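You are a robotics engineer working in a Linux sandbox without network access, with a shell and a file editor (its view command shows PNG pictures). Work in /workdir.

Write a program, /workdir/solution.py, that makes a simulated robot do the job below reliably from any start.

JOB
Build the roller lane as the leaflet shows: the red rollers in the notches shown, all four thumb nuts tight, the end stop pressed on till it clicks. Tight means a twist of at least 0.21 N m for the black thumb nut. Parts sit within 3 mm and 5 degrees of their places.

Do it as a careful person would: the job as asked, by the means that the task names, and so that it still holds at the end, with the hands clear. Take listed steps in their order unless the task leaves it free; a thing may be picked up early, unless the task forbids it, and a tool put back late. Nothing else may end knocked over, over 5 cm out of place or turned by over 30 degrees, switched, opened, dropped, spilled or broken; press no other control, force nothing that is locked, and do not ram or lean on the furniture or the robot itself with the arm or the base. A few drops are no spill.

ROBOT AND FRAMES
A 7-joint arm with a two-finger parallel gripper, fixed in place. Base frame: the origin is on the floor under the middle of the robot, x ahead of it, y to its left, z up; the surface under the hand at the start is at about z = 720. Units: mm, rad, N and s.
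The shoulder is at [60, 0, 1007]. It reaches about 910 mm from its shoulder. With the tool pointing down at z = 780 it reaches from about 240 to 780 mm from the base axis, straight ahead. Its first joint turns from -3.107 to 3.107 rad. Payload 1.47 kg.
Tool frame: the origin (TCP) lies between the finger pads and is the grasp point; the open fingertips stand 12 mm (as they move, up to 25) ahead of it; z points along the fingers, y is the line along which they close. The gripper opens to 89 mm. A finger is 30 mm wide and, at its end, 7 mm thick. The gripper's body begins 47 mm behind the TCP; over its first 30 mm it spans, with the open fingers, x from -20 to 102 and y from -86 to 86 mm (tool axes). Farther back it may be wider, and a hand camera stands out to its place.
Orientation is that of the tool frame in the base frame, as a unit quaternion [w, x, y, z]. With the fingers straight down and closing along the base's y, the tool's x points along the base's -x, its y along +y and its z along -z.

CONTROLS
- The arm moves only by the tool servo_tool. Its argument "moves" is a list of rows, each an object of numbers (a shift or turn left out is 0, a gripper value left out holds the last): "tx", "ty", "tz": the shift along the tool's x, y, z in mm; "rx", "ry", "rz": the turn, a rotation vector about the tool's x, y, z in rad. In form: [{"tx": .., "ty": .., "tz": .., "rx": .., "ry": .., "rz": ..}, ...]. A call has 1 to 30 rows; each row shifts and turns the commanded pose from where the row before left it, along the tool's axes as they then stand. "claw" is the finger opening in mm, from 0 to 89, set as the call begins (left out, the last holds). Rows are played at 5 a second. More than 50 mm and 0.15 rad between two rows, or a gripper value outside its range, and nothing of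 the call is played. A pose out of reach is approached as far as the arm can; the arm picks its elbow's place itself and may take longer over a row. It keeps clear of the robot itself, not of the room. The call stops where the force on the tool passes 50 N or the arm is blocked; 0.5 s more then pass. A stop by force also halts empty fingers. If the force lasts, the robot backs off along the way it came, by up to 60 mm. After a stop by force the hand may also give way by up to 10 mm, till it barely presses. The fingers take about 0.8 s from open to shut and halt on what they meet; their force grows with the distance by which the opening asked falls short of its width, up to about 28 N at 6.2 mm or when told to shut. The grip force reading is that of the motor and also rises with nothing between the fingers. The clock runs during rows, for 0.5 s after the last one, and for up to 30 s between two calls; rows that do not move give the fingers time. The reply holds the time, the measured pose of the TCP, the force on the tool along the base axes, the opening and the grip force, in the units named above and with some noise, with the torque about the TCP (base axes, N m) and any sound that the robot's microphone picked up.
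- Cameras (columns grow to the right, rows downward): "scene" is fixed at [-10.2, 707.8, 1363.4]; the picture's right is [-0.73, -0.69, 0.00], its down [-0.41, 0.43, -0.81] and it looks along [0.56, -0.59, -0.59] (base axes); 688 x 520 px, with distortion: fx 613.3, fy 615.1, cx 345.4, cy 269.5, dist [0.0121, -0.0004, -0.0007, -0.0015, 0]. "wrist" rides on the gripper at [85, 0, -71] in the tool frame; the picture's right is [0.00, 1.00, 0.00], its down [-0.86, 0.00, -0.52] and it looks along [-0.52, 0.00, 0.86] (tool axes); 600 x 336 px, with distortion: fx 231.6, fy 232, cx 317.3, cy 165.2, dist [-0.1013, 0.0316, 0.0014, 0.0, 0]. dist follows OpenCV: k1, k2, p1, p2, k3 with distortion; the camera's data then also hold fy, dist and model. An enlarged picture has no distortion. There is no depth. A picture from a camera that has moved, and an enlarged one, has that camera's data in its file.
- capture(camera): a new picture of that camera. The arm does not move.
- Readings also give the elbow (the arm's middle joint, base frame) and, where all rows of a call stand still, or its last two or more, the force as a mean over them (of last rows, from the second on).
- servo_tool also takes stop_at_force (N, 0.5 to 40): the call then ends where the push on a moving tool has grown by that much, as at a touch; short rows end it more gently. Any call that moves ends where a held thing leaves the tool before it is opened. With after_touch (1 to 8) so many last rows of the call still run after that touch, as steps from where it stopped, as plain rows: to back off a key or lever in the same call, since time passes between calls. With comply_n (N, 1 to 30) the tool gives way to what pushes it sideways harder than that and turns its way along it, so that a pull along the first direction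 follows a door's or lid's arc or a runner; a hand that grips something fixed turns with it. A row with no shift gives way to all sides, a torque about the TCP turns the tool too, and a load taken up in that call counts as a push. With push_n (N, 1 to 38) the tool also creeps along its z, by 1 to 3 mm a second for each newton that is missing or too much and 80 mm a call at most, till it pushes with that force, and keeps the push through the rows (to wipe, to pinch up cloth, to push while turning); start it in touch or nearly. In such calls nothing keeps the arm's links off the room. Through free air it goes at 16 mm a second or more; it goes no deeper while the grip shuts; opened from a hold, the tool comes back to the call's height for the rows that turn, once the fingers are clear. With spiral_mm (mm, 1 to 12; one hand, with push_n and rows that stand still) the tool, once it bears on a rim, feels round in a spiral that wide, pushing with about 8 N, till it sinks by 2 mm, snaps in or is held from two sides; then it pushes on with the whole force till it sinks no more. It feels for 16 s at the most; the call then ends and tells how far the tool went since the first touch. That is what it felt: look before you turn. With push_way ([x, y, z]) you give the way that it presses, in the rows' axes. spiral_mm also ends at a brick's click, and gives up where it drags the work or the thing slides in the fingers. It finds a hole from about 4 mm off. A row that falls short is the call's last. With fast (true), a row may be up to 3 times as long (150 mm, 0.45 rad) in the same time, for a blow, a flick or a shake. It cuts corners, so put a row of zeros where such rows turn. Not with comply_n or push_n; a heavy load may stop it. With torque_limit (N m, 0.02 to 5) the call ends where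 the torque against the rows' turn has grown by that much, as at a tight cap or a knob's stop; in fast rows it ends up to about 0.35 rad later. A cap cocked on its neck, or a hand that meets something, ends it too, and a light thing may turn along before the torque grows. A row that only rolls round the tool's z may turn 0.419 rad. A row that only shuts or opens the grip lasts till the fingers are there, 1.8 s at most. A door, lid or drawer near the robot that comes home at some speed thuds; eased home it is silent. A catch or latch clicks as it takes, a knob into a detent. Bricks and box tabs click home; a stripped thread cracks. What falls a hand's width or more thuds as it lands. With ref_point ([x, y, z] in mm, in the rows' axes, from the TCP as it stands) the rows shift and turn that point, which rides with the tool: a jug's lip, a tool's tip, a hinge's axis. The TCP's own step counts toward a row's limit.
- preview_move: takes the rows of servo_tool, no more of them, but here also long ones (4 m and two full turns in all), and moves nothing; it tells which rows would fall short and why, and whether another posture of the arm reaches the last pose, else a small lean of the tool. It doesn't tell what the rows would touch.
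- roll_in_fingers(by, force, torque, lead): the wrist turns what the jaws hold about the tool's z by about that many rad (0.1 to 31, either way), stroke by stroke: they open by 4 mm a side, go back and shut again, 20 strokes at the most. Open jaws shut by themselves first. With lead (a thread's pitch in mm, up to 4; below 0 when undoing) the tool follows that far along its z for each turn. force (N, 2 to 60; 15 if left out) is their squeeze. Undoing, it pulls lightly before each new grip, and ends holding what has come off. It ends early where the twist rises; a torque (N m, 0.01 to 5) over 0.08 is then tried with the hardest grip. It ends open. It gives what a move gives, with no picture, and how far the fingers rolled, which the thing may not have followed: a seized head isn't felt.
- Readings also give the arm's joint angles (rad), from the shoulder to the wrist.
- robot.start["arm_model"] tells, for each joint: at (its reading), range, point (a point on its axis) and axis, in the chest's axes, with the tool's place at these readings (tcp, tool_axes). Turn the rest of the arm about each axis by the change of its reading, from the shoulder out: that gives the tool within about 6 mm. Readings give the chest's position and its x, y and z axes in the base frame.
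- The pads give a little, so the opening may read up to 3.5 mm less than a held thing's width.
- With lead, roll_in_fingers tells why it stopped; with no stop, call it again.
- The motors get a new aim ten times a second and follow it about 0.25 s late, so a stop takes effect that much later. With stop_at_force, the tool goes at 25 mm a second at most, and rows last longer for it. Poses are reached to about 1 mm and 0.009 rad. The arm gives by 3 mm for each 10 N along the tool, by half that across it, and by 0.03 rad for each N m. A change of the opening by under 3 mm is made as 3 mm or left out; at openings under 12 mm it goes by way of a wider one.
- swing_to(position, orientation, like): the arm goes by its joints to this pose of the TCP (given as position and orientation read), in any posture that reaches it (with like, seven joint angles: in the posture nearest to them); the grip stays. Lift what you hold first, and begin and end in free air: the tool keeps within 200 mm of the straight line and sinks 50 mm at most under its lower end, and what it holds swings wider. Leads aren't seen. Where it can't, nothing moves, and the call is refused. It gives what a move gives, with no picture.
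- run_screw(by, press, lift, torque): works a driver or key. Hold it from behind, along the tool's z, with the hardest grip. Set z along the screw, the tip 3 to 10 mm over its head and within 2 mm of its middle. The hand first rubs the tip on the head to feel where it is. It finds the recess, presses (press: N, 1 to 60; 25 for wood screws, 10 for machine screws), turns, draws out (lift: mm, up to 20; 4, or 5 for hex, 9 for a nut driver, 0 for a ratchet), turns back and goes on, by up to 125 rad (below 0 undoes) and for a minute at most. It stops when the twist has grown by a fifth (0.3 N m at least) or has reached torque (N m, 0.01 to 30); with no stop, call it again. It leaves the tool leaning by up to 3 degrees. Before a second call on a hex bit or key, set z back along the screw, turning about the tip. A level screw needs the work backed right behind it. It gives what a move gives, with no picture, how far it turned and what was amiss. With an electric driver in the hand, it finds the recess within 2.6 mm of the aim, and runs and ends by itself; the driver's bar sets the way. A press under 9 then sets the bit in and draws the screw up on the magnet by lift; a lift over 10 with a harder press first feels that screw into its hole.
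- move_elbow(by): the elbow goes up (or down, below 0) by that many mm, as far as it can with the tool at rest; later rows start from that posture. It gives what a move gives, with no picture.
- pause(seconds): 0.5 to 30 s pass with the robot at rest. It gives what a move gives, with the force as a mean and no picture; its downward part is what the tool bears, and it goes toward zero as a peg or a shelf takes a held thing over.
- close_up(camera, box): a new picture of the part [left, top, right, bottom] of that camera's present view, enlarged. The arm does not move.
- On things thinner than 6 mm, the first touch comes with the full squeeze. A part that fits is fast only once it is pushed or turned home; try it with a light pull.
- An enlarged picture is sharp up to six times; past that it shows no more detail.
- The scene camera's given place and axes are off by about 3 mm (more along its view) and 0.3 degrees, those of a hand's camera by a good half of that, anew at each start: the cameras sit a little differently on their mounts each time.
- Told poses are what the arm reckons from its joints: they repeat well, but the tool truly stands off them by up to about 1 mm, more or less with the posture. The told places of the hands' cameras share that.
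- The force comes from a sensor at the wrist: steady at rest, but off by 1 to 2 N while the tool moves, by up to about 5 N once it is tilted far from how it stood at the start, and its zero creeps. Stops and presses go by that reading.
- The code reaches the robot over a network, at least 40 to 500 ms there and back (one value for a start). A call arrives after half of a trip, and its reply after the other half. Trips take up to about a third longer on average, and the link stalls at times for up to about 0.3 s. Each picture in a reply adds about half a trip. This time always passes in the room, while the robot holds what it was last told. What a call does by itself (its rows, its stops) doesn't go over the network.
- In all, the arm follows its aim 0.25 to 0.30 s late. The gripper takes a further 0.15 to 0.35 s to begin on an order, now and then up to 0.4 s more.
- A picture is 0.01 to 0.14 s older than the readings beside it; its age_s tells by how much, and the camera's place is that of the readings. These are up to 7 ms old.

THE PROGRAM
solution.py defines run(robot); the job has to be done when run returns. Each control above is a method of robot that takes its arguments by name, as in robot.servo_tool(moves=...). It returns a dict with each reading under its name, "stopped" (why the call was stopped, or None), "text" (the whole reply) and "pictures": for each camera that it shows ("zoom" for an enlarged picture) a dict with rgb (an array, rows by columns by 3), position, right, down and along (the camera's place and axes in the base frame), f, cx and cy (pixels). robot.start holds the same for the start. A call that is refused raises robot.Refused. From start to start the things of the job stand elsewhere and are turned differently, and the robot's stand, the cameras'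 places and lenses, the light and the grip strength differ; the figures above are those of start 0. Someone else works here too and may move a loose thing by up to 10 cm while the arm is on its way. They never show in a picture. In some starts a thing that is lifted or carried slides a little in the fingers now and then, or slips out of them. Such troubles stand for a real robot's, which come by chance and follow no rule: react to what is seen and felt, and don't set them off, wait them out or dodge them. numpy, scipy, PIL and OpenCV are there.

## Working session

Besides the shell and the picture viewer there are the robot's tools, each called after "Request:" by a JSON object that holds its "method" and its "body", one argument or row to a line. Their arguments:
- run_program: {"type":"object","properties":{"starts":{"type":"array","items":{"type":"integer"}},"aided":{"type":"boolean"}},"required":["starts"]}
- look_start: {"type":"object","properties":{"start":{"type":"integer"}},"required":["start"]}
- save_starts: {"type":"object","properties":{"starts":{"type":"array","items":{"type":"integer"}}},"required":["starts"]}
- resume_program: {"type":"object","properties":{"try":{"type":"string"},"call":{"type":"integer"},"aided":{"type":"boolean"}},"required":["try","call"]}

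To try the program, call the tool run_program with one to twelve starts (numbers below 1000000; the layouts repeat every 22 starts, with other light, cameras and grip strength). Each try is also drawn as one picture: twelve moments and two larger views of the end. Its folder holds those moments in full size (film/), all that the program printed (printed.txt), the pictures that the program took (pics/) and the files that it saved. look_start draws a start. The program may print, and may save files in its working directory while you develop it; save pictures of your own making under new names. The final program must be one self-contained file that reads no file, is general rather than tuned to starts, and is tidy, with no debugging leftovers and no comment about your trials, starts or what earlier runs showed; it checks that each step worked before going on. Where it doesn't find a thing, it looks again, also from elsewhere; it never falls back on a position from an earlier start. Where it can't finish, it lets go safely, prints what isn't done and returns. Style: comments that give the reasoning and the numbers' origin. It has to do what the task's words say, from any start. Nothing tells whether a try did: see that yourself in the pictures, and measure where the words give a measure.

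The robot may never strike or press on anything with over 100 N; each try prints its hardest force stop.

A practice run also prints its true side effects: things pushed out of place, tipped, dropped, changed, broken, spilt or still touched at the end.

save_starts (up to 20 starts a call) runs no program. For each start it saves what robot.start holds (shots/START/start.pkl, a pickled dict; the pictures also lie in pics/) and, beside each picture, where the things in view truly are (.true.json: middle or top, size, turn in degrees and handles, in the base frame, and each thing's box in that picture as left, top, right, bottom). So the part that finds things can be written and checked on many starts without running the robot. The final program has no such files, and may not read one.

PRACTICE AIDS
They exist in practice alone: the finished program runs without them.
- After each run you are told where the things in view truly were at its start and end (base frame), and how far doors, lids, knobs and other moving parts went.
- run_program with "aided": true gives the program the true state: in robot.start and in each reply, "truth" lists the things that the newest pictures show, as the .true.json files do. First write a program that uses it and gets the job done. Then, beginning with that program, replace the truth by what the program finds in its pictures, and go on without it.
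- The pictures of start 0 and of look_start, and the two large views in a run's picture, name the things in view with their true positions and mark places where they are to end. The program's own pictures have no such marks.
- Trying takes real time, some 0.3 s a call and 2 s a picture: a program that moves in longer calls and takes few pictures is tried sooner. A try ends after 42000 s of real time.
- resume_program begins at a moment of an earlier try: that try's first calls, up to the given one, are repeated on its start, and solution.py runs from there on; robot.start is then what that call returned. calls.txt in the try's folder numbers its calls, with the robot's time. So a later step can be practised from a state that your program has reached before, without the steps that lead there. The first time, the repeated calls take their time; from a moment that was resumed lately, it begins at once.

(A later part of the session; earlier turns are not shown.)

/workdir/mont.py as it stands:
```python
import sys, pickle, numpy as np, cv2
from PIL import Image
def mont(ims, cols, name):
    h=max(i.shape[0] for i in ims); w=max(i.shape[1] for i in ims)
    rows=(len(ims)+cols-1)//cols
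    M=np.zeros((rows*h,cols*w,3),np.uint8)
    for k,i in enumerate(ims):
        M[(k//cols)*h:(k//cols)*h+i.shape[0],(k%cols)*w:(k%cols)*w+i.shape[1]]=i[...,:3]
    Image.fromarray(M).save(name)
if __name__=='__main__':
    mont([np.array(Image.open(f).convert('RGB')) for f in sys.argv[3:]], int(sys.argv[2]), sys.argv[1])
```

```bash
cd /workdir && sed -n 1,330p solution.py
```

```text
"""Builds the roller lane as its leaflet shows.

Every part is found in the wrist camera's pictures by fitting its outline, picked up, measured
again in the fingers and set into the lane under a force guard. The base plate lies loose, so
it is measured anew as the work goes on. Units: mm, rad, N. Poses are 4 x 4 matrices.
"""
import collections
import copy
import functools
import itertools
import re

import cv2
import numpy as np
from scipy import ndimage
from scipy.spatial.transform import Rotation

# ---------------------------------------------------------------------------------------------
# The kit. Sizes are triangulated from close-ups. The lane's frame has its origin in the middle
# of the plate's top, x along the arrow and z up; a part's frame is in the middle of its box.
# ---------------------------------------------------------------------------------------------
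TABLE = 720.0                       # from the task; refined when the plate is measured
MAT, PLATE = 6.0, 6.0               # thickness of the mat, and of the plate that lies on it
MAT_HALF, MAT_Y = (420.0, 171.5), 82.0      # the mat's size, and its middle as the kit is laid out
PLATE_HALF = (224.6, 81.3)
ARROW = [(101.1, 0), (60.4, 25.4), (60.4, 8.7), (-100.3, 8.7), (-100.3, -8.7), (60.4, -8.7),
         (60.4, -25.4)]
STUD_X, STUD_Y, STUD_TOP = 205.0, 71.0, 59.7
STUDS = [(STUD_X, STUD_Y), (-STUD_X, STUD_Y), (-STUD_X, -STUD_Y), (STUD_X, -STUD_Y)]
THREAD = 6.0                        # a nut's way down from where its thread takes; the pitch is 1
TAB_X, TAB_HALF = 205.0, (5.8, 11.7, 9.2)
NOTCHES = 171.0 - 38.0 * np.arange(10)      # counted from the end stop
# Half of a notch seen from the side, from its chamfered mouth down: (x, z) in the rail's frame.
NOTCH = [(5.3, 14.0), (3.6, 12.0), (3.6, 2.3)]
AXLE_Z = 19.3                       # a seated roller's axis over the plate
HOLE = 4.0                          # radius of the bars' holes; a stud's is 3
SLEEVE, PIN = 59.0, 3.0             # a roller's half length without its pins; their radius
NUT_HEAD = (-2.4, 8.25)             # the knurled head's extent along the nut's axis
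COLLAR = 8.0                        # radius of the collar under that head
HALF = {'rail': (220.0, 8.0, 14.0), 'guide': (220.0, 8.0, 8.0), 'white': (77.0, 12.0, 12.0),
        'red': (77.0, 12.0, 12.0), 'nut': (14.0, 14.0, 8.25), 'stop': (12.0, 28.0, 33.0)}
KIT = {'rail': 2, 'guide': 2, 'red': 2, 'stop': 1, 'white': 8, 'nut': 4}
BARS, ROLLERS = ('rail', 'guide'), ('white', 'red')
NAMES = {'rail': 'notched rail', 'guide': 'yellow guide', 'white': 'white roller',
         'red': 'red roller', 'nut': 'thumb nut', 'stop': 'end stop'}
PANEL_HALF = (92.5, 33.5)           # the plate as the leaflet draws it from above
LEAFLET = ((-315, -50, 0), (110, 250, 0))   # the sheet's corners from that drawing's middle
LEAFLET_SLOPE = 1.02                # how steeply its stand holds it

UP = np.array([0.0, 0.0, 1.0])


class Setback(Exception):
    """A step did not work, but may be tried again."""


class OutOfReach(Setback):
    """The arm cannot follow a way from its present posture."""


class GivenUp(Exception):
    """A step has failed too often."""


class Part:
    """A thing of a kind at a pose. Its quality is the share of its outline that was seen there."""

    def __init__(self, kind, where):
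        self.kind, self.pose, self.quality = kind, where, 0.0

    @property
    def middle(self):
        return self.pose[:3, 3]

    @property
    def fallen(self):
        """Whether it is a bar that lies on its side or upside down."""
        return self.kind in BARS and self.pose[2, 2] < 0.7

    def at(self, where):
        moved = copy.copy(self)
        moved.pose = where
        return moved

    def outline(self, eye):
        return OUTLINES[self.kind](self, eye)

    def corners(self, margin=0.0):
        half = np.add(HALF[self.kind], margin)
        return carry(self.pose, box_points(-half, half))

    def surface(self):
        return carry(self.pose, surface_of(self.kind))

    def gap_to(self, points):
        """How far points lie outside the part's box; below 0 inside it."""
        return (np.abs(carry(inverse(self.pose), points)) - HALF[self.kind]).max(axis=-1)

    def hides(self, points, eye):
        """Whether the part's box stands between points and an eye."""
        start = carry(inverse(self.pose), points)
        sight = carry(inverse(self.pose), eye) - start + 1e-9
        half = np.array(HALF[self.kind])
        shares = np.sort([(side * half - start) / sight for side in (1, -1)], axis=0)
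        return np.maximum(shares[0].max(axis=1), 0.005) < shares[1].min(axis=1)


# ---------------------------------------------------------------------------------------------
# Geometry
# ---------------------------------------------------------------------------------------------
def turn(*vector):
    """The rotation matrix of a rotation vector."""
    return cv2.Rodrigues(np.ravel(vector).astype(float))[0]


def turn_vector(rotation):
    return Rotation.from_matrix(rotation).as_rotvec()


def turn_onto(a, b):
    """The smallest rotation that takes the unit vector a to b."""
    axis = np.cross(a, b)
    return turn(unit(axis) * np.arctan2(np.linalg.norm(axis), a @ b))


def unit(vector):
    return vector / (np.linalg.norm(vector, axis=-1, keepdims=True) + 1e-12)


def angle_between(a, b):
    return np.arccos(np.clip(a @ b, -1, 1))


def wrap(angle):
    return (angle + np.pi) % (2 * np.pi) - np.pi


def heading(vector):
    return np.arctan2(vector[1], vector[0])


def pose(position=(0, 0, 0), rotation=np.eye(3)):
    result = np.eye(4)
    result[:3, :3], result[:3, 3] = rotation, position
    return result


def turned(*vector):
    return pose(rotation=turn(*vector))


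def inverse(where):
    return pose(-where[:3, :3].T @ where[:3, 3], where[:3, :3].T)


def carry(where, points):
    """Points given in the frame `where`, in its parent frame."""
    return np.asarray(points, float) @ where[:3, :3].T + where[:3, 3]


def shifted(where, shift):
    return pose(where[:3, 3] + shift, where[:3, :3])


def raised(where, height):
    return shifted(where, UP * height)


def backed(tool, distance):
    """A tool pose drawn back along the fingers."""
    return shifted(tool, -distance * tool[:3, 2])


def box_points(low, high, spacing=1e9):
    """A grid of points on the faces of a box; without a spacing, its corners."""
    axes = [np.linspace(a, b, int(np.ceil(abs(b - a) / spacing)) + 1) for a, b in zip(low, high)]
    grid = np.array(list(itertools.product(*axes)))
    return grid[((grid == low) | (grid == high)).any(axis=1)]


def tube_points(radius, low, high):
    """Points on a cylinder about z."""
    return np.vstack([ring(0, 0, z, radius, int(2 * radius))[:, :3]
                      for z in np.linspace(low, high, int((high - low) / 4) + 2)])


@functools.lru_cache(None)
def surface_of(kind):
    """Points about 4 mm apart on a part, for keeping the hand clear of it."""
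    half = np.array(HALF[kind])
    if kind in ROLLERS:
        return np.vstack([tube_points(half[1], -SLEEVE, SLEEVE),
                          tube_points(PIN, -half[0], half[0])])[:, [2, 0, 1]]
    if kind == 'nut':
        return np.vstack([tube_points(half[0], *NUT_HEAD), tube_points(COLLAR, -half[2], half[2])])
    return box_points(-half, half, 4.0)


# ---------------------------------------------------------------------------------------------
# The hand's shape in the tool frame, measured in the scene camera's pictures
# ---------------------------------------------------------------------------------------------
def tip_reach(opening):
    """How far the fingertips stand ahead of the TCP (found by touching a flat top)."""
    return np.interp(opening, (0, 16, 28, 35, 50, 70, 89),
                     (24.6, 25.2, 25.0, 24.6, 22.8, 18.8, 12.3))


@functools.lru_cache(None)
def hand_boxes(opening):
    """The hand's half at y > 0 as boxes (low, high), and the corners of both halves' boxes."""
    tip, pad = tip_reach(opening), opening / 2
    link = np.linspace((0, pad + 12, tip - 44), (0, pad + 42, tip - 66), 5)
    boxes = np.array([((-15, pad, tip - 40), (15, pad + 7, tip)),               # pad
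                      ((-9, pad + 7, tip - 40), (9, pad + 12.5, tip - 9)),      # rib on its back
                      ((-14, pad - 2, tip - 66), (14, pad + 14, tip - 42)),     # inner link
                      *((joint - (11, 7, 7), joint + (11, 7, 7)) for joint in link),
                      ((-25, 0, -100), (25, 50, -47)),          # body
                      ((-42, 0, -230), (42, 52, -100)),         # upper body
                      ((25, 0, -98), (102, 15, -60)),           # camera
                      ((-62, 0, -112), (-25, 17, -72)),         # box on the hand's back
                      ((-60, 0, -300), (60, 60, -230))], float)     # the arm's last joints
    return boxes, np.array([box_points(*box) * (1, side, 1) for box in boxes for side in (1, -1)])


# ---------------------------------------------------------------------------------------------
# Pictures
# ---------------------------------------------------------------------------------------------
def told_pose(picture):
    """A picture's camera as told: x to the right, y down, z along the view."""
    axes = np.array([picture['right'], picture['down'], picture['along']], float).T
    return pose(picture['position'], Rotation.from_matrix(axes).as_matrix())


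class Camera:
    """What stays the same in all pictures of one camera: its mounting error and colour cast."""

    def __init__(self, picture):
        self.lens = picture
        self.error = np.eye(4)
        # The brightest greyish pixels are the white table; they give the white balance.
        pixels = cv2.blur(picture['rgb'].astype(np.float32), (5, 5)).reshape(-1, 3)
        low, high = pixels.min(axis=1), pixels.max(axis=1)
        grey = pixels[(low > 0.75 * high) & (high < 250)]
        white = np.median(grey[grey.sum(axis=1) >= np.percentile(grey.sum(axis=1), 70)], axis=0)
        self.gains = (200.0 / white).astype(np.float32)


class View:
    """One picture, with the means to go between its pixels and the base frame."""

    def __init__(self, picture, camera, tool=None, opening=None):
        self.camera, self.tool = camera, tool
        self.told = told_pose(picture)
        self.image = picture['rgb'].astype(np.float32) * camera.gains
        self.size = np.array(self.image.shape[1::-1])
        self.focal = np.array([picture['f'], picture.get('fy', picture['f'])])
        self.centre = np.array([picture['cx'], picture['cy']])
        self.distortion = np.array(picture.get('dist', np.zeros(5)), float)
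        self.smoothed = {}
        self.free = np.ones(self.image.shape[:2], np.uint8)
        for corners in hand_boxes(round(opening))[1][:18] if tool is not None else ():
            self.hide(carry(tool, corners))             # the fingers and the body

    def hide(self, corners):
        """Leaves out of account what lies behind a convex thing."""
        ends = np.array(list(itertools.combinations(corners, 2)))
        pixels, depth = self.project(np.vstack(np.linspace(ends[:, 0], ends[:, 1], 12)))
        if (depth > 10).any():
            hull = cv2.convexHull(np.clip(pixels[depth > 10], -9999, 9999).astype(np.int32))
            cv2.fillConvexPoly(self.free, hull, 0)

    @property
    def pose(self):
        return self.told @ self.camera.error

    @property
    def eye(self):
        return self.pose[:3, 3]

    def project(self, points):
        """The pixels and depths of points, by OpenCV's lens model."""
        local = carry(inverse(self.pose), points)
        depth = local[..., 2]
        x, y = np.moveaxis(np.clip(local[..., :2] / np.maximum(depth, 1)[..., None], -9, 9), -1, 0)
        k1, k2, p1, p2, k3 = self.distortion
        square = np.minimum(x * x + y * y, 4.0)     # the model holds only within the picture
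        gain = 1 + square * (k1 + square * (k2 + square * k3))
        bent = np.stack([x * gain + 2 * p1 * x * y + p2 * (square + 2 * x * x),
                         y * gain + 2 * p2 * x * y + p1 * (square + 2 * y * y)], axis=-1)
        return bent * self.focal + self.centre, depth

    def rays(self, pixels):
        plain = ((np.asarray(pixels, float) - self.centre) / self.focal).reshape(-1, 1, 2)
        plain = cv2.undistortPoints(plain, np.eye(3), self.distortion)[:, 0]
        return unit(np.c_[plain, np.ones(len(plain))] @ self.pose[:3, :3].T)

    def at_height(self, point, height):
        """Where the line of sight through a point reaches another height."""
        sight = point - self.eye
        return self.eye + sight * (height - self.eye[2]) / sight[2]

    def shows(self, points, margin=2):
        pixels, depth = self.project(points)
        inside = ((pixels >= margin) & (pixels <= self.size - 1 - margin)).all(axis=-1)
        u, v = np.moveaxis(np.clip(pixels, 0, self.size - 1).astype(int), -1, 0)
        return inside & (depth > 10) & (self.free[v, u] > 0)

    def sample(self, pixels, blur=0.7):
        """The colours at pixels, from the picture smoothed by about `blur` pixels."""
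        level = max(0, int(round(2 * np.log2(blur / 0.7))))
        if level not in self.smoothed:
            self.smoothed[level] = cv2.GaussianBlur(self.image, (0, 0), 0.7 * 2 ** (level / 2))
        grid = pixels.astype(np.float32).reshape(len(pixels), -1, 2)
        colours = cv2.remap(self.smoothed[level], grid, None, cv2.INTER_LINEAR,
                            borderMode=cv2.BORDER_REPLICATE)
        return colours.reshape(pixels.shape[:-1] + (3,))

    def colours(self, points):
        """The colours at those of the points that show."""
        points = points[self.shows(points)]
        return self.sample(self.project(points)[0]) if len(points) else np.zeros((0, 3))

    def find_edges(self, points, tangents, reach):
        """Looks up to `reach` mm to both sides of outline points for the picture's edge.

        Gives for each point the edge's offset in pixels, its contrast, how the offset changes
        as the point moves (pixels per mm along the base axes), and the reach in pixels."""
        pixels, depth = self.project(points)
        along = unit(self.project(points + 0.2 * tangents)[0] - pixels)
        across = along[:, ::-1] * (1, -1)
```

Request:
{"method": "run_program", "body": {
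  "starts": [100,101,102,103,104,105,106,107,108,109,110,111]
}}

```text
start 100: the program ran to its end; ended at 3187 s after 1091 calls; force stops 0; side effects: none; picture: runs/045_start100/film.png
truly, at the start (base frame, mm): notched rail middle [459.0, 70.0, 740.0], turned -90.0 degrees; yellow guide middle [377.0, 70.0, 734.0], turned -90.0 degrees; notched rail middle [418.0, 70.0, 740.0], turned -90.0 degrees; yellow guide middle [337.0, 70.0, 734.0], turned -90.0 degrees; white roller middle [461.0, 410.0, 738.0], turned -90.0 degrees; red brake roller middle [513.0, -270.0, 738.0], turned -90.0 degrees; white roller middle [357.0, 410.0, 738.0], turned -90.0 degrees; white roller middle [409.0, -270.0, 738.0], turned -90.0 degrees; red brake roller middle [513.0, 410.0, 738.0], turned -90.0 degrees; white roller middle [746.0, -342.0, 732.0], turned 88.0 degrees; white roller middle [409.0, 410.0, 738.0], turned -90.0 degrees; white roller middle [461.0, -270.0, 738.0], turned -90.0 degrees; white roller middle [565.0, 410.0, 738.0], turned -90.0 degrees; white roller middle [357.0, -270.0, 738.0], turned -90.0 degrees; black thumb nut middle [674.0, 375.0, 728.0], turned 175.0 degrees; black thumb nut middle [614.0, 331.0, 734.0], turned 68.0 degrees
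truly, at the end (base frame, mm): notched rail middle [643.0, 70.0, 746.0], turned -90.0 degrees; yellow guide middle [643.0, 71.0, 768.0], turned -90.0 degrees; notched rail middle [500.0, 71.0, 746.0], turned -90.0 degrees; yellow guide middle [502.0, 71.0, 768.0], turned -90.0 degrees; white roller middle [573.0, 241.0, 751.0], turned 180.0 degrees; red brake roller middle [572.0, 204.0, 751.0], turned 0.0 degrees; white roller middle [572.0, 127.0, 751.0], turned 180.0 degrees; white roller middle [573.0, 14.0, 751.0], turned 0.0 degrees; red brake roller middle [572.0, 90.0, 751.0], turned 180.0 degrees; white roller middle [572.0, -101.0, 751.0], turned 180.0 degrees; white roller middle [572.0, 166.0, 751.0], turned 180.0 degrees; white roller middle [573.0, -24.0, 751.0], turned 0.0 degrees; white roller middle [573.0, -62.0, 751.0], turned 180.0 degrees; white roller middle [573.0, 52.0, 751.0], turned 0.0 degrees; black thumb nut middle [644.0, 275.0, 784.0], turned 94.0 degrees; black thumb nut middle [502.0, 276.0, 784.0], turned 124.0 degrees
notched rail: it slipped out of the fingers
red roller: it slipped out of the fingers
red roller: the arm fell short
red roller: it slipped out of the fingers
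white roller: it slipped out of the fingers
white roller: none is to be seen
white roller: the hand had no room to grip it
thumb nut: none is to be seen
thumb nut: none is to be seen
The lane is built.

start 101: the program ran to its end; ended at 1919 s after 723 calls; force stops 0; side effects: none; picture: runs/045_start101/film.png
truly, at the start (base frame, mm): notched rail middle [509.0, -130.0, 740.0], turned -90.0 degrees; yellow guide middle [427.0, -130.0, 734.0], turned -90.0 degrees; notched rail middle [468.0, -130.0, 740.0], turned -90.0 degrees; yellow guide middle [387.0, -130.0, 734.0], turned -90.0 degrees; white roller middle [563.0, 209.0, 738.0], turned -90.0 degrees; red brake roller middle [563.0, -470.0, 738.0], turned -90.0 degrees; white roller middle [348.0, 190.0, 732.0], turned -86.0 degrees; white roller middle [459.0, -470.0, 738.0], turned -90.0 degrees; red brake roller middle [652.0, 341.0, 732.0], turned 12.0 degrees; white roller middle [615.0, -470.0, 738.0], turned -90.0 degrees; white roller middle [459.0, 210.0, 738.0], turned -90.0 degrees; white roller middle [511.0, -470.0, 738.0], turned -90.0 degrees; white roller middle [615.0, 210.0, 738.0], turned -90.0 degrees; white roller middle [407.0, -470.0, 738.0], turned -90.0 degrees; black thumb nut middle [677.0, 142.0, 734.0], turned -90.0 degrees; black thumb nut middle [686.0, 212.0, 734.0], turned 144.0 degrees
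truly, at the end (base frame, mm): notched rail middle [695.0, -130.0, 746.0], turned -90.0 degrees; yellow guide middle [695.0, -130.0, 768.0], turned -90.0 degrees; notched rail middle [553.0, -130.0, 746.0], turned -90.0 degrees; yellow guide middle [553.0, -130.0, 768.0], turned -90.0 degrees; white roller middle [624.0, 41.0, 751.0], turned 180.0 degrees; red brake roller middle [624.0, -110.0, 751.0], turned 0.0 degrees; white roller middle [624.0, -300.0, 751.0], turned 180.0 degrees; white roller middle [624.0, -148.0, 751.0], turned 0.0 degrees; red brake roller middle [625.0, 4.0, 751.0], turned 0.0 degrees; white roller middle [623.0, -72.0, 751.0], turned 0.0 degrees; white roller middle [624.0, -262.0, 751.0], turned 180.0 degrees; white roller middle [624.0, -187.0, 751.0], turned 0.0 degrees; white roller middle [624.0, -35.0, 751.0], turned 180.0 degrees; white roller middle [623.0, -224.0, 751.0], turned 0.0 degrees; black thumb nut middle [553.0, 75.0, 784.0], turned -101.0 degrees; black thumb nut middle [695.0, 75.0, 784.0], turned 64.0 degrees
The lane is built.

start 102: the program ran to its end; ended at 2273 s after 771 calls; force stops 0; side effects: none; picture: runs/045_start102/film.png
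truly, at the start (base frame, mm): notched rail middle [409.0, 20.0, 740.0], turned -90.0 degrees; yellow guide middle [327.0, 20.0, 734.0], turned -90.0 degrees; notched rail middle [368.0, 20.0, 740.0], turned -90.0 degrees; yellow guide middle [287.0, 20.0, 734.0], turned -90.0 degrees; white roller middle [411.0, 360.0, 738.0], turned -90.0 degrees; red brake roller middle [463.0, -320.0, 738.0], turned -90.0 degrees; white roller middle [477.0, 487.0, 732.0], turned 171.0 degrees; white roller middle [359.0, -320.0, 738.0], turned -90.0 degrees; red brake roller middle [463.0, 360.0, 738.0], turned -90.0 degrees; white roller middle [561.0, -400.0, 738.0], turned -109.0 degrees; white roller middle [359.0, 360.0, 738.0], turned -90.0 degrees; white roller middle [411.0, -320.0, 738.0], turned -90.0 degrees; white roller middle [515.0, 360.0, 738.0], turned -90.0 degrees; white roller middle [307.0, -320.0, 738.0], turned -90.0 degrees; black thumb nut middle [577.0, 292.0, 734.0], turned -90.0 degrees; black thumb nut middle [605.0, 358.0, 734.0], turned 38.0 degrees
truly, at the end (base frame, mm): notched rail middle [595.0, 19.0, 746.0], turned -90.0 degrees; yellow guide middle [595.0, 20.0, 768.0], turned -90.0 degrees; notched rail middle [453.0, 20.0, 746.0], turned -90.0 degrees; yellow guide middle [453.0, 21.0, 768.0], turned -90.0 degrees; white roller middle [524.0, 115.0, 751.0], turned 180.0 degrees; red brake roller middle [524.0, 39.0, 751.0], turned 0.0 degrees; white roller middle [523.0, -152.0, 751.0], turned 180.0 degrees; white roller middle [523.0, 77.0, 751.0], turned 0.0 degrees; red brake roller middle [524.0, 153.0, 751.0], turned -180.0 degrees; white roller middle [523.0, -75.0, 751.0], turned 0.0 degrees; white roller middle [523.0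, -113.0, 751.0], turned 180.0 degrees; white roller middle [524.0, 1.0, 751.0], turned 0.0 degrees; white roller middle [524.0, 190.0, 751.0], turned 180.0 degrees; white roller middle [523.0, -37.0, 751.0], turned 180.0 degrees; black thumb nut middle [596.0, 225.0, 784.0], turned -147.0 degrees; black thumb nut middle [454.0, 225.0, 784.0], turned -29.0 degrees
white roller: something is in its way
white roller: it slipped out of the fingers
The lane is built.

start 103: the program ran to its end; ended at 2502 s after 848 calls; force stops 0; side effects: none; picture: runs/045_start103/film.png
truly, at the start (base frame, mm): notched rail middle [509.0, -130.0, 740.0], turned -90.0 degrees; yellow guide middle [427.0, -130.0, 734.0], turned -90.0 degrees; notched rail middle [468.0, -130.0, 740.0], turned -90.0 degrees; yellow guide middle [387.0, -130.0, 734.0], turned -90.0 degrees; white roller middle [511.0, 210.0, 738.0], turned -90.0 degrees; red brake roller middle [565.0, -522.0, 738.0], turned 99.0 degrees; white roller middle [407.0, 210.0, 738.0], turned -90.0 degrees; white roller middle [459.0, -470.0, 738.0], turned -90.0 degrees; red brake roller middle [563.0, 210.0, 738.0], turned -90.0 degrees; white roller middle [615.0, -470.0, 738.0], turned -90.0 degrees; white roller middle [459.0, 210.0, 738.0], turned -90.0 degrees; white roller middle [511.0, -470.0, 738.0], turned -90.0 degrees; white roller middle [615.0, 210.0, 738.0], turned -90.0 degrees; white roller middle [407.0, -470.0, 738.0], turned -90.0 degrees; black thumb nut middle [697.0, 136.0, 734.0], turned -84.0 degrees; black thumb nut middle [677.0, 202.0, 734.0], turned -90.0 degrees
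truly, at the end (base frame, mm): notched rail middle [553.0, -131.0, 746.0], turned -90.0 degrees; yellow guide middle [695.0, -129.0, 768.0], turned -90.0 degrees; notched rail middle [694.0, -131.0, 746.0], turned -90.0 degrees; yellow guide middle [553.0, -130.0, 768.0], turned -90.0 degrees; white roller middle [623.0, -74.0, 751.0], turned 180.0 degrees; red brake roller middle [624.0, -112.0, 751.0], turned 180.0 degrees; white roller middle [624.0, -302.0, 751.0], turned 180.0 degrees; white roller middle [625.0, -225.0, 751.0], turned 0.0 degrees; red brake roller middle [624.0, 3.0, 751.0], turned 180.0 degrees; white roller middle [625.0, -149.0, 751.0], turned 0.0 degrees; white roller middle [623.0, -35.0, 751.0], turned 180.0 degrees; white roller middle [625.0, -187.0, 751.0], turned 0.0 degrees; white roller middle [624.0, 40.0, 751.0], turned 180.0 degrees; white roller middle [625.0, -263.0, 751.0], turned 0.0 degrees; black thumb nut middle [553.0, 75.0, 784.0], turned -136.0 degrees; black thumb nut middle [695.0, 75.0, 784.0], turned -133.0 degrees
white roller: it slipped out of the fingers
thumb nut: it slipped out of the fingers
The lane is built.

start 104: the program ran to its end; ended at 2094 s after 807 calls; force stops 0; side effects: none; picture: runs/045_start104/film.png
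truly, at the start (base frame, mm): notched rail middle [500.0, -55.0, 740.0], turned 91.0 degrees; yellow guide middle [427.0, -30.0, 734.0], turned -90.0 degrees; notched rail middle [468.0, -30.0, 740.0], turned -90.0 degrees; yellow guide middle [387.0, -30.0, 734.0], turned -90.0 degrees; white roller middle [511.0, 310.0, 738.0], turned -90.0 degrees; red brake roller middle [563.0, -370.0, 738.0], turned -90.0 degrees; white roller middle [407.0, 310.0, 738.0], turned -90.0 degrees; white roller middle [459.0, -370.0, 738.0], turned -90.0 degrees; red brake roller middle [563.0, 310.0, 738.0], turned -90.0 degrees; white roller middle [615.0, -370.0, 738.0], turned -90.0 degrees; white roller middle [459.0, 310.0, 738.0], turned -90.0 degrees; white roller middle [511.0, -370.0, 738.0], turned -90.0 degrees; white roller middle [615.0, 310.0, 738.0], turned -90.0 degrees; white roller middle [407.0, -370.0, 738.0], turned -90.0 degrees; black thumb nut middle [677.0, 242.0, 734.0], turned -90.0 degrees; black thumb nut middle [677.0, 302.0, 734.0], turned -90.0 degrees
truly, at the end (base frame, mm): notched rail middle [695.0, -30.0, 746.0], turned 90.0 degrees; yellow guide middle [694.0, -31.0, 768.0], turned -90.0 degrees; notched rail middle [552.0, -30.0, 746.0], turned -90.0 degrees; yellow guide middle [552.0, -30.0, 768.0], turned -90.0 degrees; white roller middle [624.0, -201.0, 751.0], turned 180.0 degrees; red brake roller middle [623.0, -10.0, 751.0], turned 0.0 degrees; white roller middle [624.0, -48.0, 751.0], turned 180.0 degrees; white roller middle [623.0, -125.0, 751.0], turned 0.0 degrees; red brake roller middle [622.0, 104.0, 751.0], turned 180.0 degrees; white roller middle [625.0, 28.0, 751.0], turned 0.0 degrees; white roller middle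 [624.0, 65.0, 751.0], turned 180.0 degrees; white roller middle [624.0, -86.0, 751.0], turned 180.0 degrees; white roller middle [626.0, 142.0, 751.0], turned 180.0 degrees; white roller middle [624.0, -163.0, 751.0], turned 0.0 degrees; black thumb nut middle [694.0, 175.0, 784.0], turned -103.0 degrees; black thumb nut middle [552.0, 175.0, 784.0], turned -142.0 degrees
white roller: it slipped out of the fingers
The lane is built.

start 105: the program ran to its end; ended at 2041 s after 821 calls; force stops 0; side effects: none; picture: runs/045_start105/film.png
truly, at the start (base frame, mm): notched rail middle [409.0, 20.0, 740.0], turned -90.0 degrees; yellow guide middle [327.0, 20.0, 734.0], turned -90.0 degrees; notched rail middle [368.0, 20.0, 740.0], turned -90.0 degrees; yellow guide middle [287.0, 20.0, 734.0], turned -90.0 degrees; white roller middle [411.0, 360.0, 738.0], turned -90.0 degrees; red brake roller middle [463.0, -320.0, 738.0], turned -90.0 degrees; white roller middle [530.0, 501.0, 732.0], turned -169.0 degrees; white roller middle [359.0, -320.0, 738.0], turned -90.0 degrees; red brake roller middle [463.0, 360.0, 738.0], turned -90.0 degrees; white roller middle [515.0, -320.0, 738.0], turned -90.0 degrees; white roller middle [359.0, 360.0, 738.0], turned -90.0 degrees; white roller middle [411.0, -320.0, 738.0], turned -90.0 degrees; white roller middle [515.0, 360.0, 738.0], turned -90.0 degrees; white roller middle [307.0, -320.0, 738.0], turned -90.0 degrees; black thumb nut middle [594.0, 291.0, 734.0], turned 171.0 degrees; black thumb nut middle [624.0, 355.0, 728.0], turned 6.0 degrees
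truly, at the end (base frame, mm): notched rail middle [594.0, 20.0, 746.0], turned -90.0 degrees; yellow guide middle [595.0, 19.0, 768.0], turned -90.0 degrees; notched rail middle [452.0, 20.0, 746.0], turned -90.0 degrees; yellow guide middle [452.0, 19.0, 768.0], turned -90.0 degrees; white roller middle [524.0, 116.0, 751.0], turned 180.0 degrees; red brake roller middle [522.0, 39.0, 751.0], turned 0.0 degrees; white roller middle [523.0, -152.0, 751.0], turned 180.0 degrees; white roller middle [523.0, -112.0, 751.0], turned 0.0 degrees; red brake roller middle [523.0, 154.0, 751.0], turned 180.0 degrees; white roller middle [524.0, 78.0, 751.0], turned 0.0 degrees; white roller middle [524.0, 2.0, 751.0], turned 180.0 degrees; white roller middle [522.0, -74.0, 751.0], turned 0.0 degrees; white roller middle [524.0, 191.0, 751.0], turned 180.0 degrees; white roller middle [523.0, -36.0, 751.0], turned 0.0 degrees; black thumb nut middle [453.0, 225.0, 784.0], turned 140.0 degrees; black thumb nut middle [595.0, 225.0, 784.0], turned -47.0 degrees
The lane is built.

start 106: the program ran to its end; ended at 2071 s after 850 calls; force stops 0; side effects: none; picture: runs/045_start106/film.png
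truly, at the start (base frame, mm): notched rail middle [459.0, 70.0, 740.0], turned -90.0 degrees; yellow guide middle [377.0, 70.0, 734.0], turned -90.0 degrees; notched rail middle [418.0, 70.0, 740.0], turned -90.0 degrees; yellow guide middle [337.0, 70.0, 734.0], turned -90.0 degrees; white roller middle [461.0, 410.0, 738.0], turned -90.0 degrees; red brake roller middle [513.0, -270.0, 738.0], turned -90.0 degrees; white roller middle [357.0, 410.0, 738.0], turned -90.0 degrees; white roller middle [409.0, -270.0, 738.0], turned -90.0 degrees; red brake roller middle [565.0, 562.0, 732.0], turned -5.0 degrees; white roller middle [565.0, -287.0, 738.0], turned 90.0 degrees; white roller middle [409.0, 410.0, 738.0], turned -90.0 degrees; white roller middle [461.0, -270.0, 738.0], turned -90.0 degrees; white roller middle [565.0, 410.0, 738.0], turned -90.0 degrees; white roller middle [357.0, -270.0, 738.0], turned -90.0 degrees; black thumb nut middle [658.0, 332.0, 734.0], turned -160.0 degrees; black thumb nut middle [673.0, 393.0, 731.0], turned 16.0 degrees
truly, at the end (base frame, mm): notched rail middle [646.0, 70.0, 746.0], turned -90.0 degrees; yellow guide middle [646.0, 70.0, 768.0], turned -90.0 degrees; notched rail middle [504.0, 70.0, 746.0], turned -90.0 degrees; yellow guide middle [504.0, 69.0, 768.0], turned -90.0 degrees; white roller middle [575.0, 242.0, 751.0], turned 180.0 degrees; red brake roller middle [574.0, 89.0, 751.0], turned 0.0 degrees; white roller middle [574.0, -102.0, 751.0], turned 180.0 degrees; white roller middle [574.0, -62.0, 751.0], turned 0.0 degrees; red brake roller middle [573.0, 204.0, 751.0], turned 0.0 degrees; white roller middle [573.0, 52.0, 751.0], turned 180.0 degrees; white roller middle [574.0,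 127.0, 751.0], turned 180.0 degrees; white roller middle [574.0, 13.0, 751.0], turned 0.0 degrees; white roller middle [574.0, 166.0, 751.0], turned 180.0 degrees; white roller middle [574.0, -24.0, 751.0], turned 0.0 degrees; black thumb nut middle [503.0, 275.0, 784.0], turned 158.0 degrees; black thumb nut middle [645.0, 274.0, 784.0], turned -75.0 degrees
thumb nut: the arm fell short
The lane is built.

start 107: the program ran to its end; ended at 1880 s after 748 calls; force stops 0; side effects: none; picture: runs/045_start107/film.png
truly, at the start (base frame, mm): notched rail middle [559.0, -30.0, 740.0], turned -90.0 degrees; yellow guide middle [477.0, -30.0, 734.0], turned -90.0 degrees; notched rail middle [518.0, -30.0, 740.0], turned -90.0 degrees; yellow guide middle [437.0, -30.0, 734.0], turned -90.0 degrees; white roller middle [561.0, 310.0, 738.0], turned -90.0 degrees; red brake roller middle [613.0, -370.0, 738.0], turned -90.0 degrees; white roller middle [457.0, 310.0, 738.0], turned -90.0 degrees; white roller middle [509.0, -370.0, 738.0], turned -90.0 degrees; red brake roller middle [613.0, 310.0, 738.0], turned -90.0 degrees; white roller middle [665.0, -370.0, 738.0], turned -90.0 degrees; white roller middle [582.0, 430.0, 732.0], turned 173.0 degrees; white roller middle [561.0, -370.0, 738.0], turned -90.0 degrees; white roller middle [665.0, 310.0, 738.0], turned -90.0 degrees; white roller middle [457.0, -370.0, 738.0], turned -90.0 degrees; black thumb nut middle [727.0, 242.0, 734.0], turned -90.0 degrees; black thumb nut middle [775.0, 268.0, 728.0], turned 159.0 degrees
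truly, at the end (base frame, mm): notched rail middle [745.0, -30.0, 746.0], turned -90.0 degrees; yellow guide middle [744.0, -30.0, 768.0], turned -90.0 degrees; notched rail middle [603.0, -29.0, 746.0], turned -90.0 degrees; yellow guide middle [602.0, -30.0, 768.0], turned -90.0 degrees; white roller middle [673.0, 66.0, 751.0], turned 180.0 degrees; red brake roller middle [675.0, -10.0, 751.0], turned 0.0 degrees; white roller middle [675.0, -163.0, 751.0], turned 180.0 degrees; white roller middle [675.0, -48.0, 751.0], turned 0.0 degrees; red brake roller middle [675.0, 104.0, 751.0], turned 180.0 degrees; white roller middle [674.0, 27.0, 751.0], turned 0.0 degrees; white roller middle [675.0, -200.0, 751.0], turned 180.0 degrees; white roller middle [674.0, -86.0, 751.0], turned 0.0 degrees; white roller middle [674.0, 141.0, 751.0], turned 180.0 degrees; white roller middle [675.0, -125.0, 751.0], turned 0.0 degrees; black thumb nut middle [602.0, 175.0, 784.0], turned -129.0 degrees; black thumb nut middle [744.0, 175.0, 784.0], turned 130.0 degrees
The lane is built.

start 108: the program ran to its end; ended at 1917 s after 746 calls; force stops 0; side effects: none; picture: runs/045_start108/film.png
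truly, at the start (base frame, mm): notched rail middle [409.0, -30.0, 740.0], turned -90.0 degrees; yellow guide middle [327.0, -30.0, 734.0], turned -90.0 degrees; notched rail middle [368.0, -30.0, 740.0], turned -90.0 degrees; yellow guide middle [287.0, -30.0, 734.0], turned -90.0 degrees; white roller middle [493.0, 442.0, 732.0], turned 177.0 degrees; red brake roller middle [463.0, -370.0, 738.0], turned -90.0 degrees; white roller middle [307.0, 310.0, 738.0], turned -90.0 degrees; white roller middle [359.0, -370.0, 738.0], turned -90.0 degrees; red brake roller middle [463.0, 310.0, 738.0], turned -90.0 degrees; white roller middle [569.0, -429.0, 738.0], turned 13.0 degrees; white roller middle [359.0, 310.0, 738.0], turned -90.0 degrees; white roller middle [411.0, -370.0, 738.0], turned -90.0 degrees; white roller middle [515.0, 310.0, 738.0], turned -90.0 degrees; white roller middle [307.0, -370.0, 738.0], turned -90.0 degrees; black thumb nut middle [577.0, 242.0, 734.0], turned -90.0 degrees; black thumb nut middle [597.0, 312.0, 734.0], turned 65.0 degrees
truly, at the end (base frame, mm): notched rail middle [452.0, -31.0, 746.0], turned -90.0 degrees; yellow guide middle [594.0, -31.0, 768.0], turned -90.0 degrees; notched rail middle [594.0, -31.0, 746.0], turned -90.0 degrees; yellow guide middle [453.0, -31.0, 768.0], turned -90.0 degrees; white roller middle [524.0, -202.0, 751.0], turned -180.0 degrees; red brake roller middle [522.0, -11.0, 751.0], turned 0.0 degrees; white roller middle [523.0, 64.0, 751.0], turned -180.0 degrees; white roller middle [524.0, -125.0, 751.0], turned 0.0 degrees; red brake roller middle [522.0, 103.0, 751.0], turned -180.0 degrees; white roller middle [524.0, -163.0, 751.0], turned 0.0 degrees; white roller middle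 [524.0, 26.0, 751.0], turned -180.0 degrees; white roller middle [524.0, -49.0, 751.0], turned 0.0 degrees; white roller middle [523.0, 141.0, 751.0], turned -180.0 degrees; white roller middle [523.0, -87.0, 751.0], turned 0.0 degrees; black thumb nut middle [452.0, 175.0, 784.0], turned -127.0 degrees; black thumb nut middle [594.0, 175.0, 784.0], turned 38.0 degrees
The lane is built.

start 109: the program ran to its end; ended at 2015 s after 846 calls; force stops 0; side effects: none; picture: runs/045_start109/film.png
truly, at the start (base frame, mm): notched rail middle [509.0, -30.0, 740.0], turned -90.0 degrees; yellow guide middle [427.0, -30.0, 734.0], turned -90.0 degrees; notched rail middle [468.0, -30.0, 740.0], turned -90.0 degrees; yellow guide middle [387.0, -30.0, 734.0], turned -90.0 degrees; white roller middle [511.0, 310.0, 738.0], turned -90.0 degrees; red brake roller middle [563.0, -370.0, 738.0], turned -90.0 degrees; white roller middle [407.0, 310.0, 738.0], turned -90.0 degrees; white roller middle [459.0, -370.0, 738.0], turned -90.0 degrees; red brake roller middle [563.0, 310.0, 738.0], turned -90.0 degrees; white roller middle [686.0, -446.0, 738.0], turned -160.0 degrees; white roller middle [459.0, 310.0, 738.0], turned -90.0 degrees; white roller middle [511.0, -370.0, 738.0], turned -90.0 degrees; white roller middle [615.0, 310.0, 738.0], turned -90.0 degrees; white roller middle [380.0, -446.0, 738.0], turned 95.0 degrees; black thumb nut middle [712.0, 275.0, 734.0], turned -90.0 degrees; black thumb nut middle [683.0, 317.0, 734.0], turned 2.0 degrees
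truly, at the end (base frame, mm): notched rail middle [695.0, -31.0, 746.0], turned -90.0 degrees; yellow guide middle [695.0, -31.0, 768.0], turned -90.0 degrees; notched rail middle [553.0, -31.0, 746.0], turned -90.0 degrees; yellow guide middle [553.0, -30.0, 768.0], turned -90.0 degrees; white roller middle [624.0, -49.0, 751.0], turned 180.0 degrees; red brake roller middle [625.0, -12.0, 751.0], turned 0.0 degrees; white roller middle [624.0, 26.0, 751.0], turned 180.0 degrees; white roller middle [623.0, -87.0, 751.0], turned 0.0 degrees; red brake roller middle [625.0, 103.0, 751.0], turned 180.0 degrees; white roller middle [624.0, -164.0, 751.0], turned -180.0 degrees; white roller middle [623.0, 65.0, 751.0], turned 180.0 degrees; white roller middle [624.0, -126.0, 751.0], turned 0.0 degrees; white roller middle [624.0, 140.0, 751.0], turned -180.0 degrees; white roller middle [624.0, -202.0, 751.0], turned 180.0 degrees; black thumb nut middle [553.0, 174.0, 784.0], turned -161.0 degrees; black thumb nut middle [695.0, 174.0, 784.0], turned -86.0 degrees
thumb nut: the fingers missed it
The lane is built.

start 110: the program ran to its end; ended at 2384 s after 878 calls; force stops 0; side effects: none; picture: runs/045_start110/film.png
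truly, at the start (base frame, mm): notched rail middle [459.0, 20.0, 740.0], turned -90.0 degrees; yellow guide middle [377.0, 20.0, 734.0], turned -90.0 degrees; notched rail middle [418.0, 20.0, 740.0], turned -90.0 degrees; yellow guide middle [300.0, -44.0, 728.0], turned -92.0 degrees; white roller middle [461.0, 360.0, 738.0], turned -90.0 degrees; red brake roller middle [513.0, -320.0, 738.0], turned -90.0 degrees; white roller middle [357.0, 360.0, 738.0], turned -90.0 degrees; white roller middle [408.0, -357.0, 738.0], turned 99.0 degrees; red brake roller middle [513.0, 360.0, 738.0], turned -90.0 degrees; white roller middle [565.0, -320.0, 738.0], turned -90.0 degrees; white roller middle [298.0, 301.0, 732.0], turned 95.0 degrees; white roller middle [461.0, -320.0, 738.0], turned -90.0 degrees; white roller middle [565.0, 360.0, 738.0], turned -90.0 degrees; white roller middle [357.0, -320.0, 738.0], turned -90.0 degrees; black thumb nut middle [672.0, 302.0, 731.0], turned -114.0 degrees; black thumb nut middle [627.0, 352.0, 734.0], turned -90.0 degrees
truly, at the end (base frame, mm): notched rail middle [645.0, 20.0, 746.0], turned -90.0 degrees; yellow guide middle [645.0, 19.0, 768.0], turned -90.0 degrees; notched rail middle [503.0, 20.0, 746.0], turned -90.0 degrees; yellow guide middle [503.0, 20.0, 768.0], turned -90.0 degrees; white roller middle [574.0, 78.0, 751.0], turned -180.0 degrees; red brake roller middle [574.0, 40.0, 751.0], turned 0.0 degrees; white roller middle [573.0, 2.0, 751.0], turned -180.0 degrees; white roller middle [573.0, -113.0, 751.0], turned -180.0 degrees; red brake roller middle [573.0, 154.0, 751.0], turned -180.0 degrees; white roller middle [575.0, 116.0, 751.0], turned 0.0 degrees; white roller middle [574.0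, -151.0, 751.0], turned -180.0 degrees; white roller middle [574.0, -36.0, 751.0], turned 0.0 degrees; white roller middle [574.0, 192.0, 751.0], turned -180.0 degrees; white roller middle [574.0, -75.0, 751.0], turned 0.0 degrees; black thumb nut middle [644.0, -185.0, 784.0], turned -44.0 degrees; black thumb nut middle [644.0, 225.0, 784.0], turned -131.0 degrees
white roller: it is no longer where it was
yellow guide: it slipped out of the fingers
The lane is built.

start 111: the program ran to its end; ended at 2036 s after 783 calls; force stops 0; side effects: none; picture: runs/045_start111/film.png
truly, at the start (base frame, mm): notched rail middle [409.0, -80.0, 740.0], turned -90.0 degrees; yellow guide middle [327.0, -80.0, 734.0], turned -90.0 degrees; notched rail middle [368.0, -80.0, 740.0], turned -90.0 degrees; yellow guide middle [282.0, -105.0, 734.0], turned -93.0 degrees; white roller middle [411.0, 260.0, 738.0], turned -90.0 degrees; red brake roller middle [463.0, -420.0, 738.0], turned -90.0 degrees; white roller middle [307.0, 260.0, 738.0], turned -90.0 degrees; white roller middle [359.0, -420.0, 738.0], turned -90.0 degrees; red brake roller middle [461.0, 414.0, 732.0], turned 18.0 degrees; white roller middle [585.0, -493.0, 738.0], turned -26.0 degrees; white roller middle [359.0, 260.0, 738.0], turned -90.0 degrees; white roller middle [411.0, -420.0, 738.0], turned -90.0 degrees; white roller middle [515.0, 260.0, 738.0], turned -90.0 degrees; white roller middle [307.0, -420.0, 738.0], turned -90.0 degrees; black thumb nut middle [577.0, 192.0, 734.0], turned -90.0 degrees; black thumb nut middle [577.0, 252.0, 734.0], turned -90.0 degrees
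truly, at the end (base frame, mm): notched rail middle [452.0, -81.0, 746.0], turned -90.0 degrees; yellow guide middle [595.0, -80.0, 768.0], turned -90.0 degrees; notched rail middle [595.0, -81.0, 746.0], turned -90.0 degrees; yellow guide middle [452.0, -80.0, 768.0], turned -90.0 degrees; white roller middle [524.0, 90.0, 751.0], turned -180.0 degrees; red brake roller middle [523.0, -61.0, 751.0], turned 0.0 degrees; white roller middle [524.0, -214.0, 751.0], turned -180.0 degrees; white roller middle [524.0, -138.0, 751.0], turned 0.0 degrees; red brake roller middle [523.0, 53.0, 751.0], turned 0.0 degrees; white roller middle [523.0, -175.0, 751.0], turned 0.0 degrees; white roller middle [524.0, -23.0, 751.0], turned -180.0 degrees; white roller middle [524.0, -99.0, 751.0], turned 0.0 degrees; white roller middle [524.0, 15.0, 751.0], turned -180.0 degrees; white roller middle [525.0, -251.0, 751.0], turned 0.0 degrees; black thumb nut middle [453.0, 125.0, 784.0], turned -119.0 degrees; black thumb nut middle [595.0, 125.0, 784.0], turned -117.0 degrees
thumb nut: the arm fell short
thumb nut: the fingers missed it
The lane is built.
```

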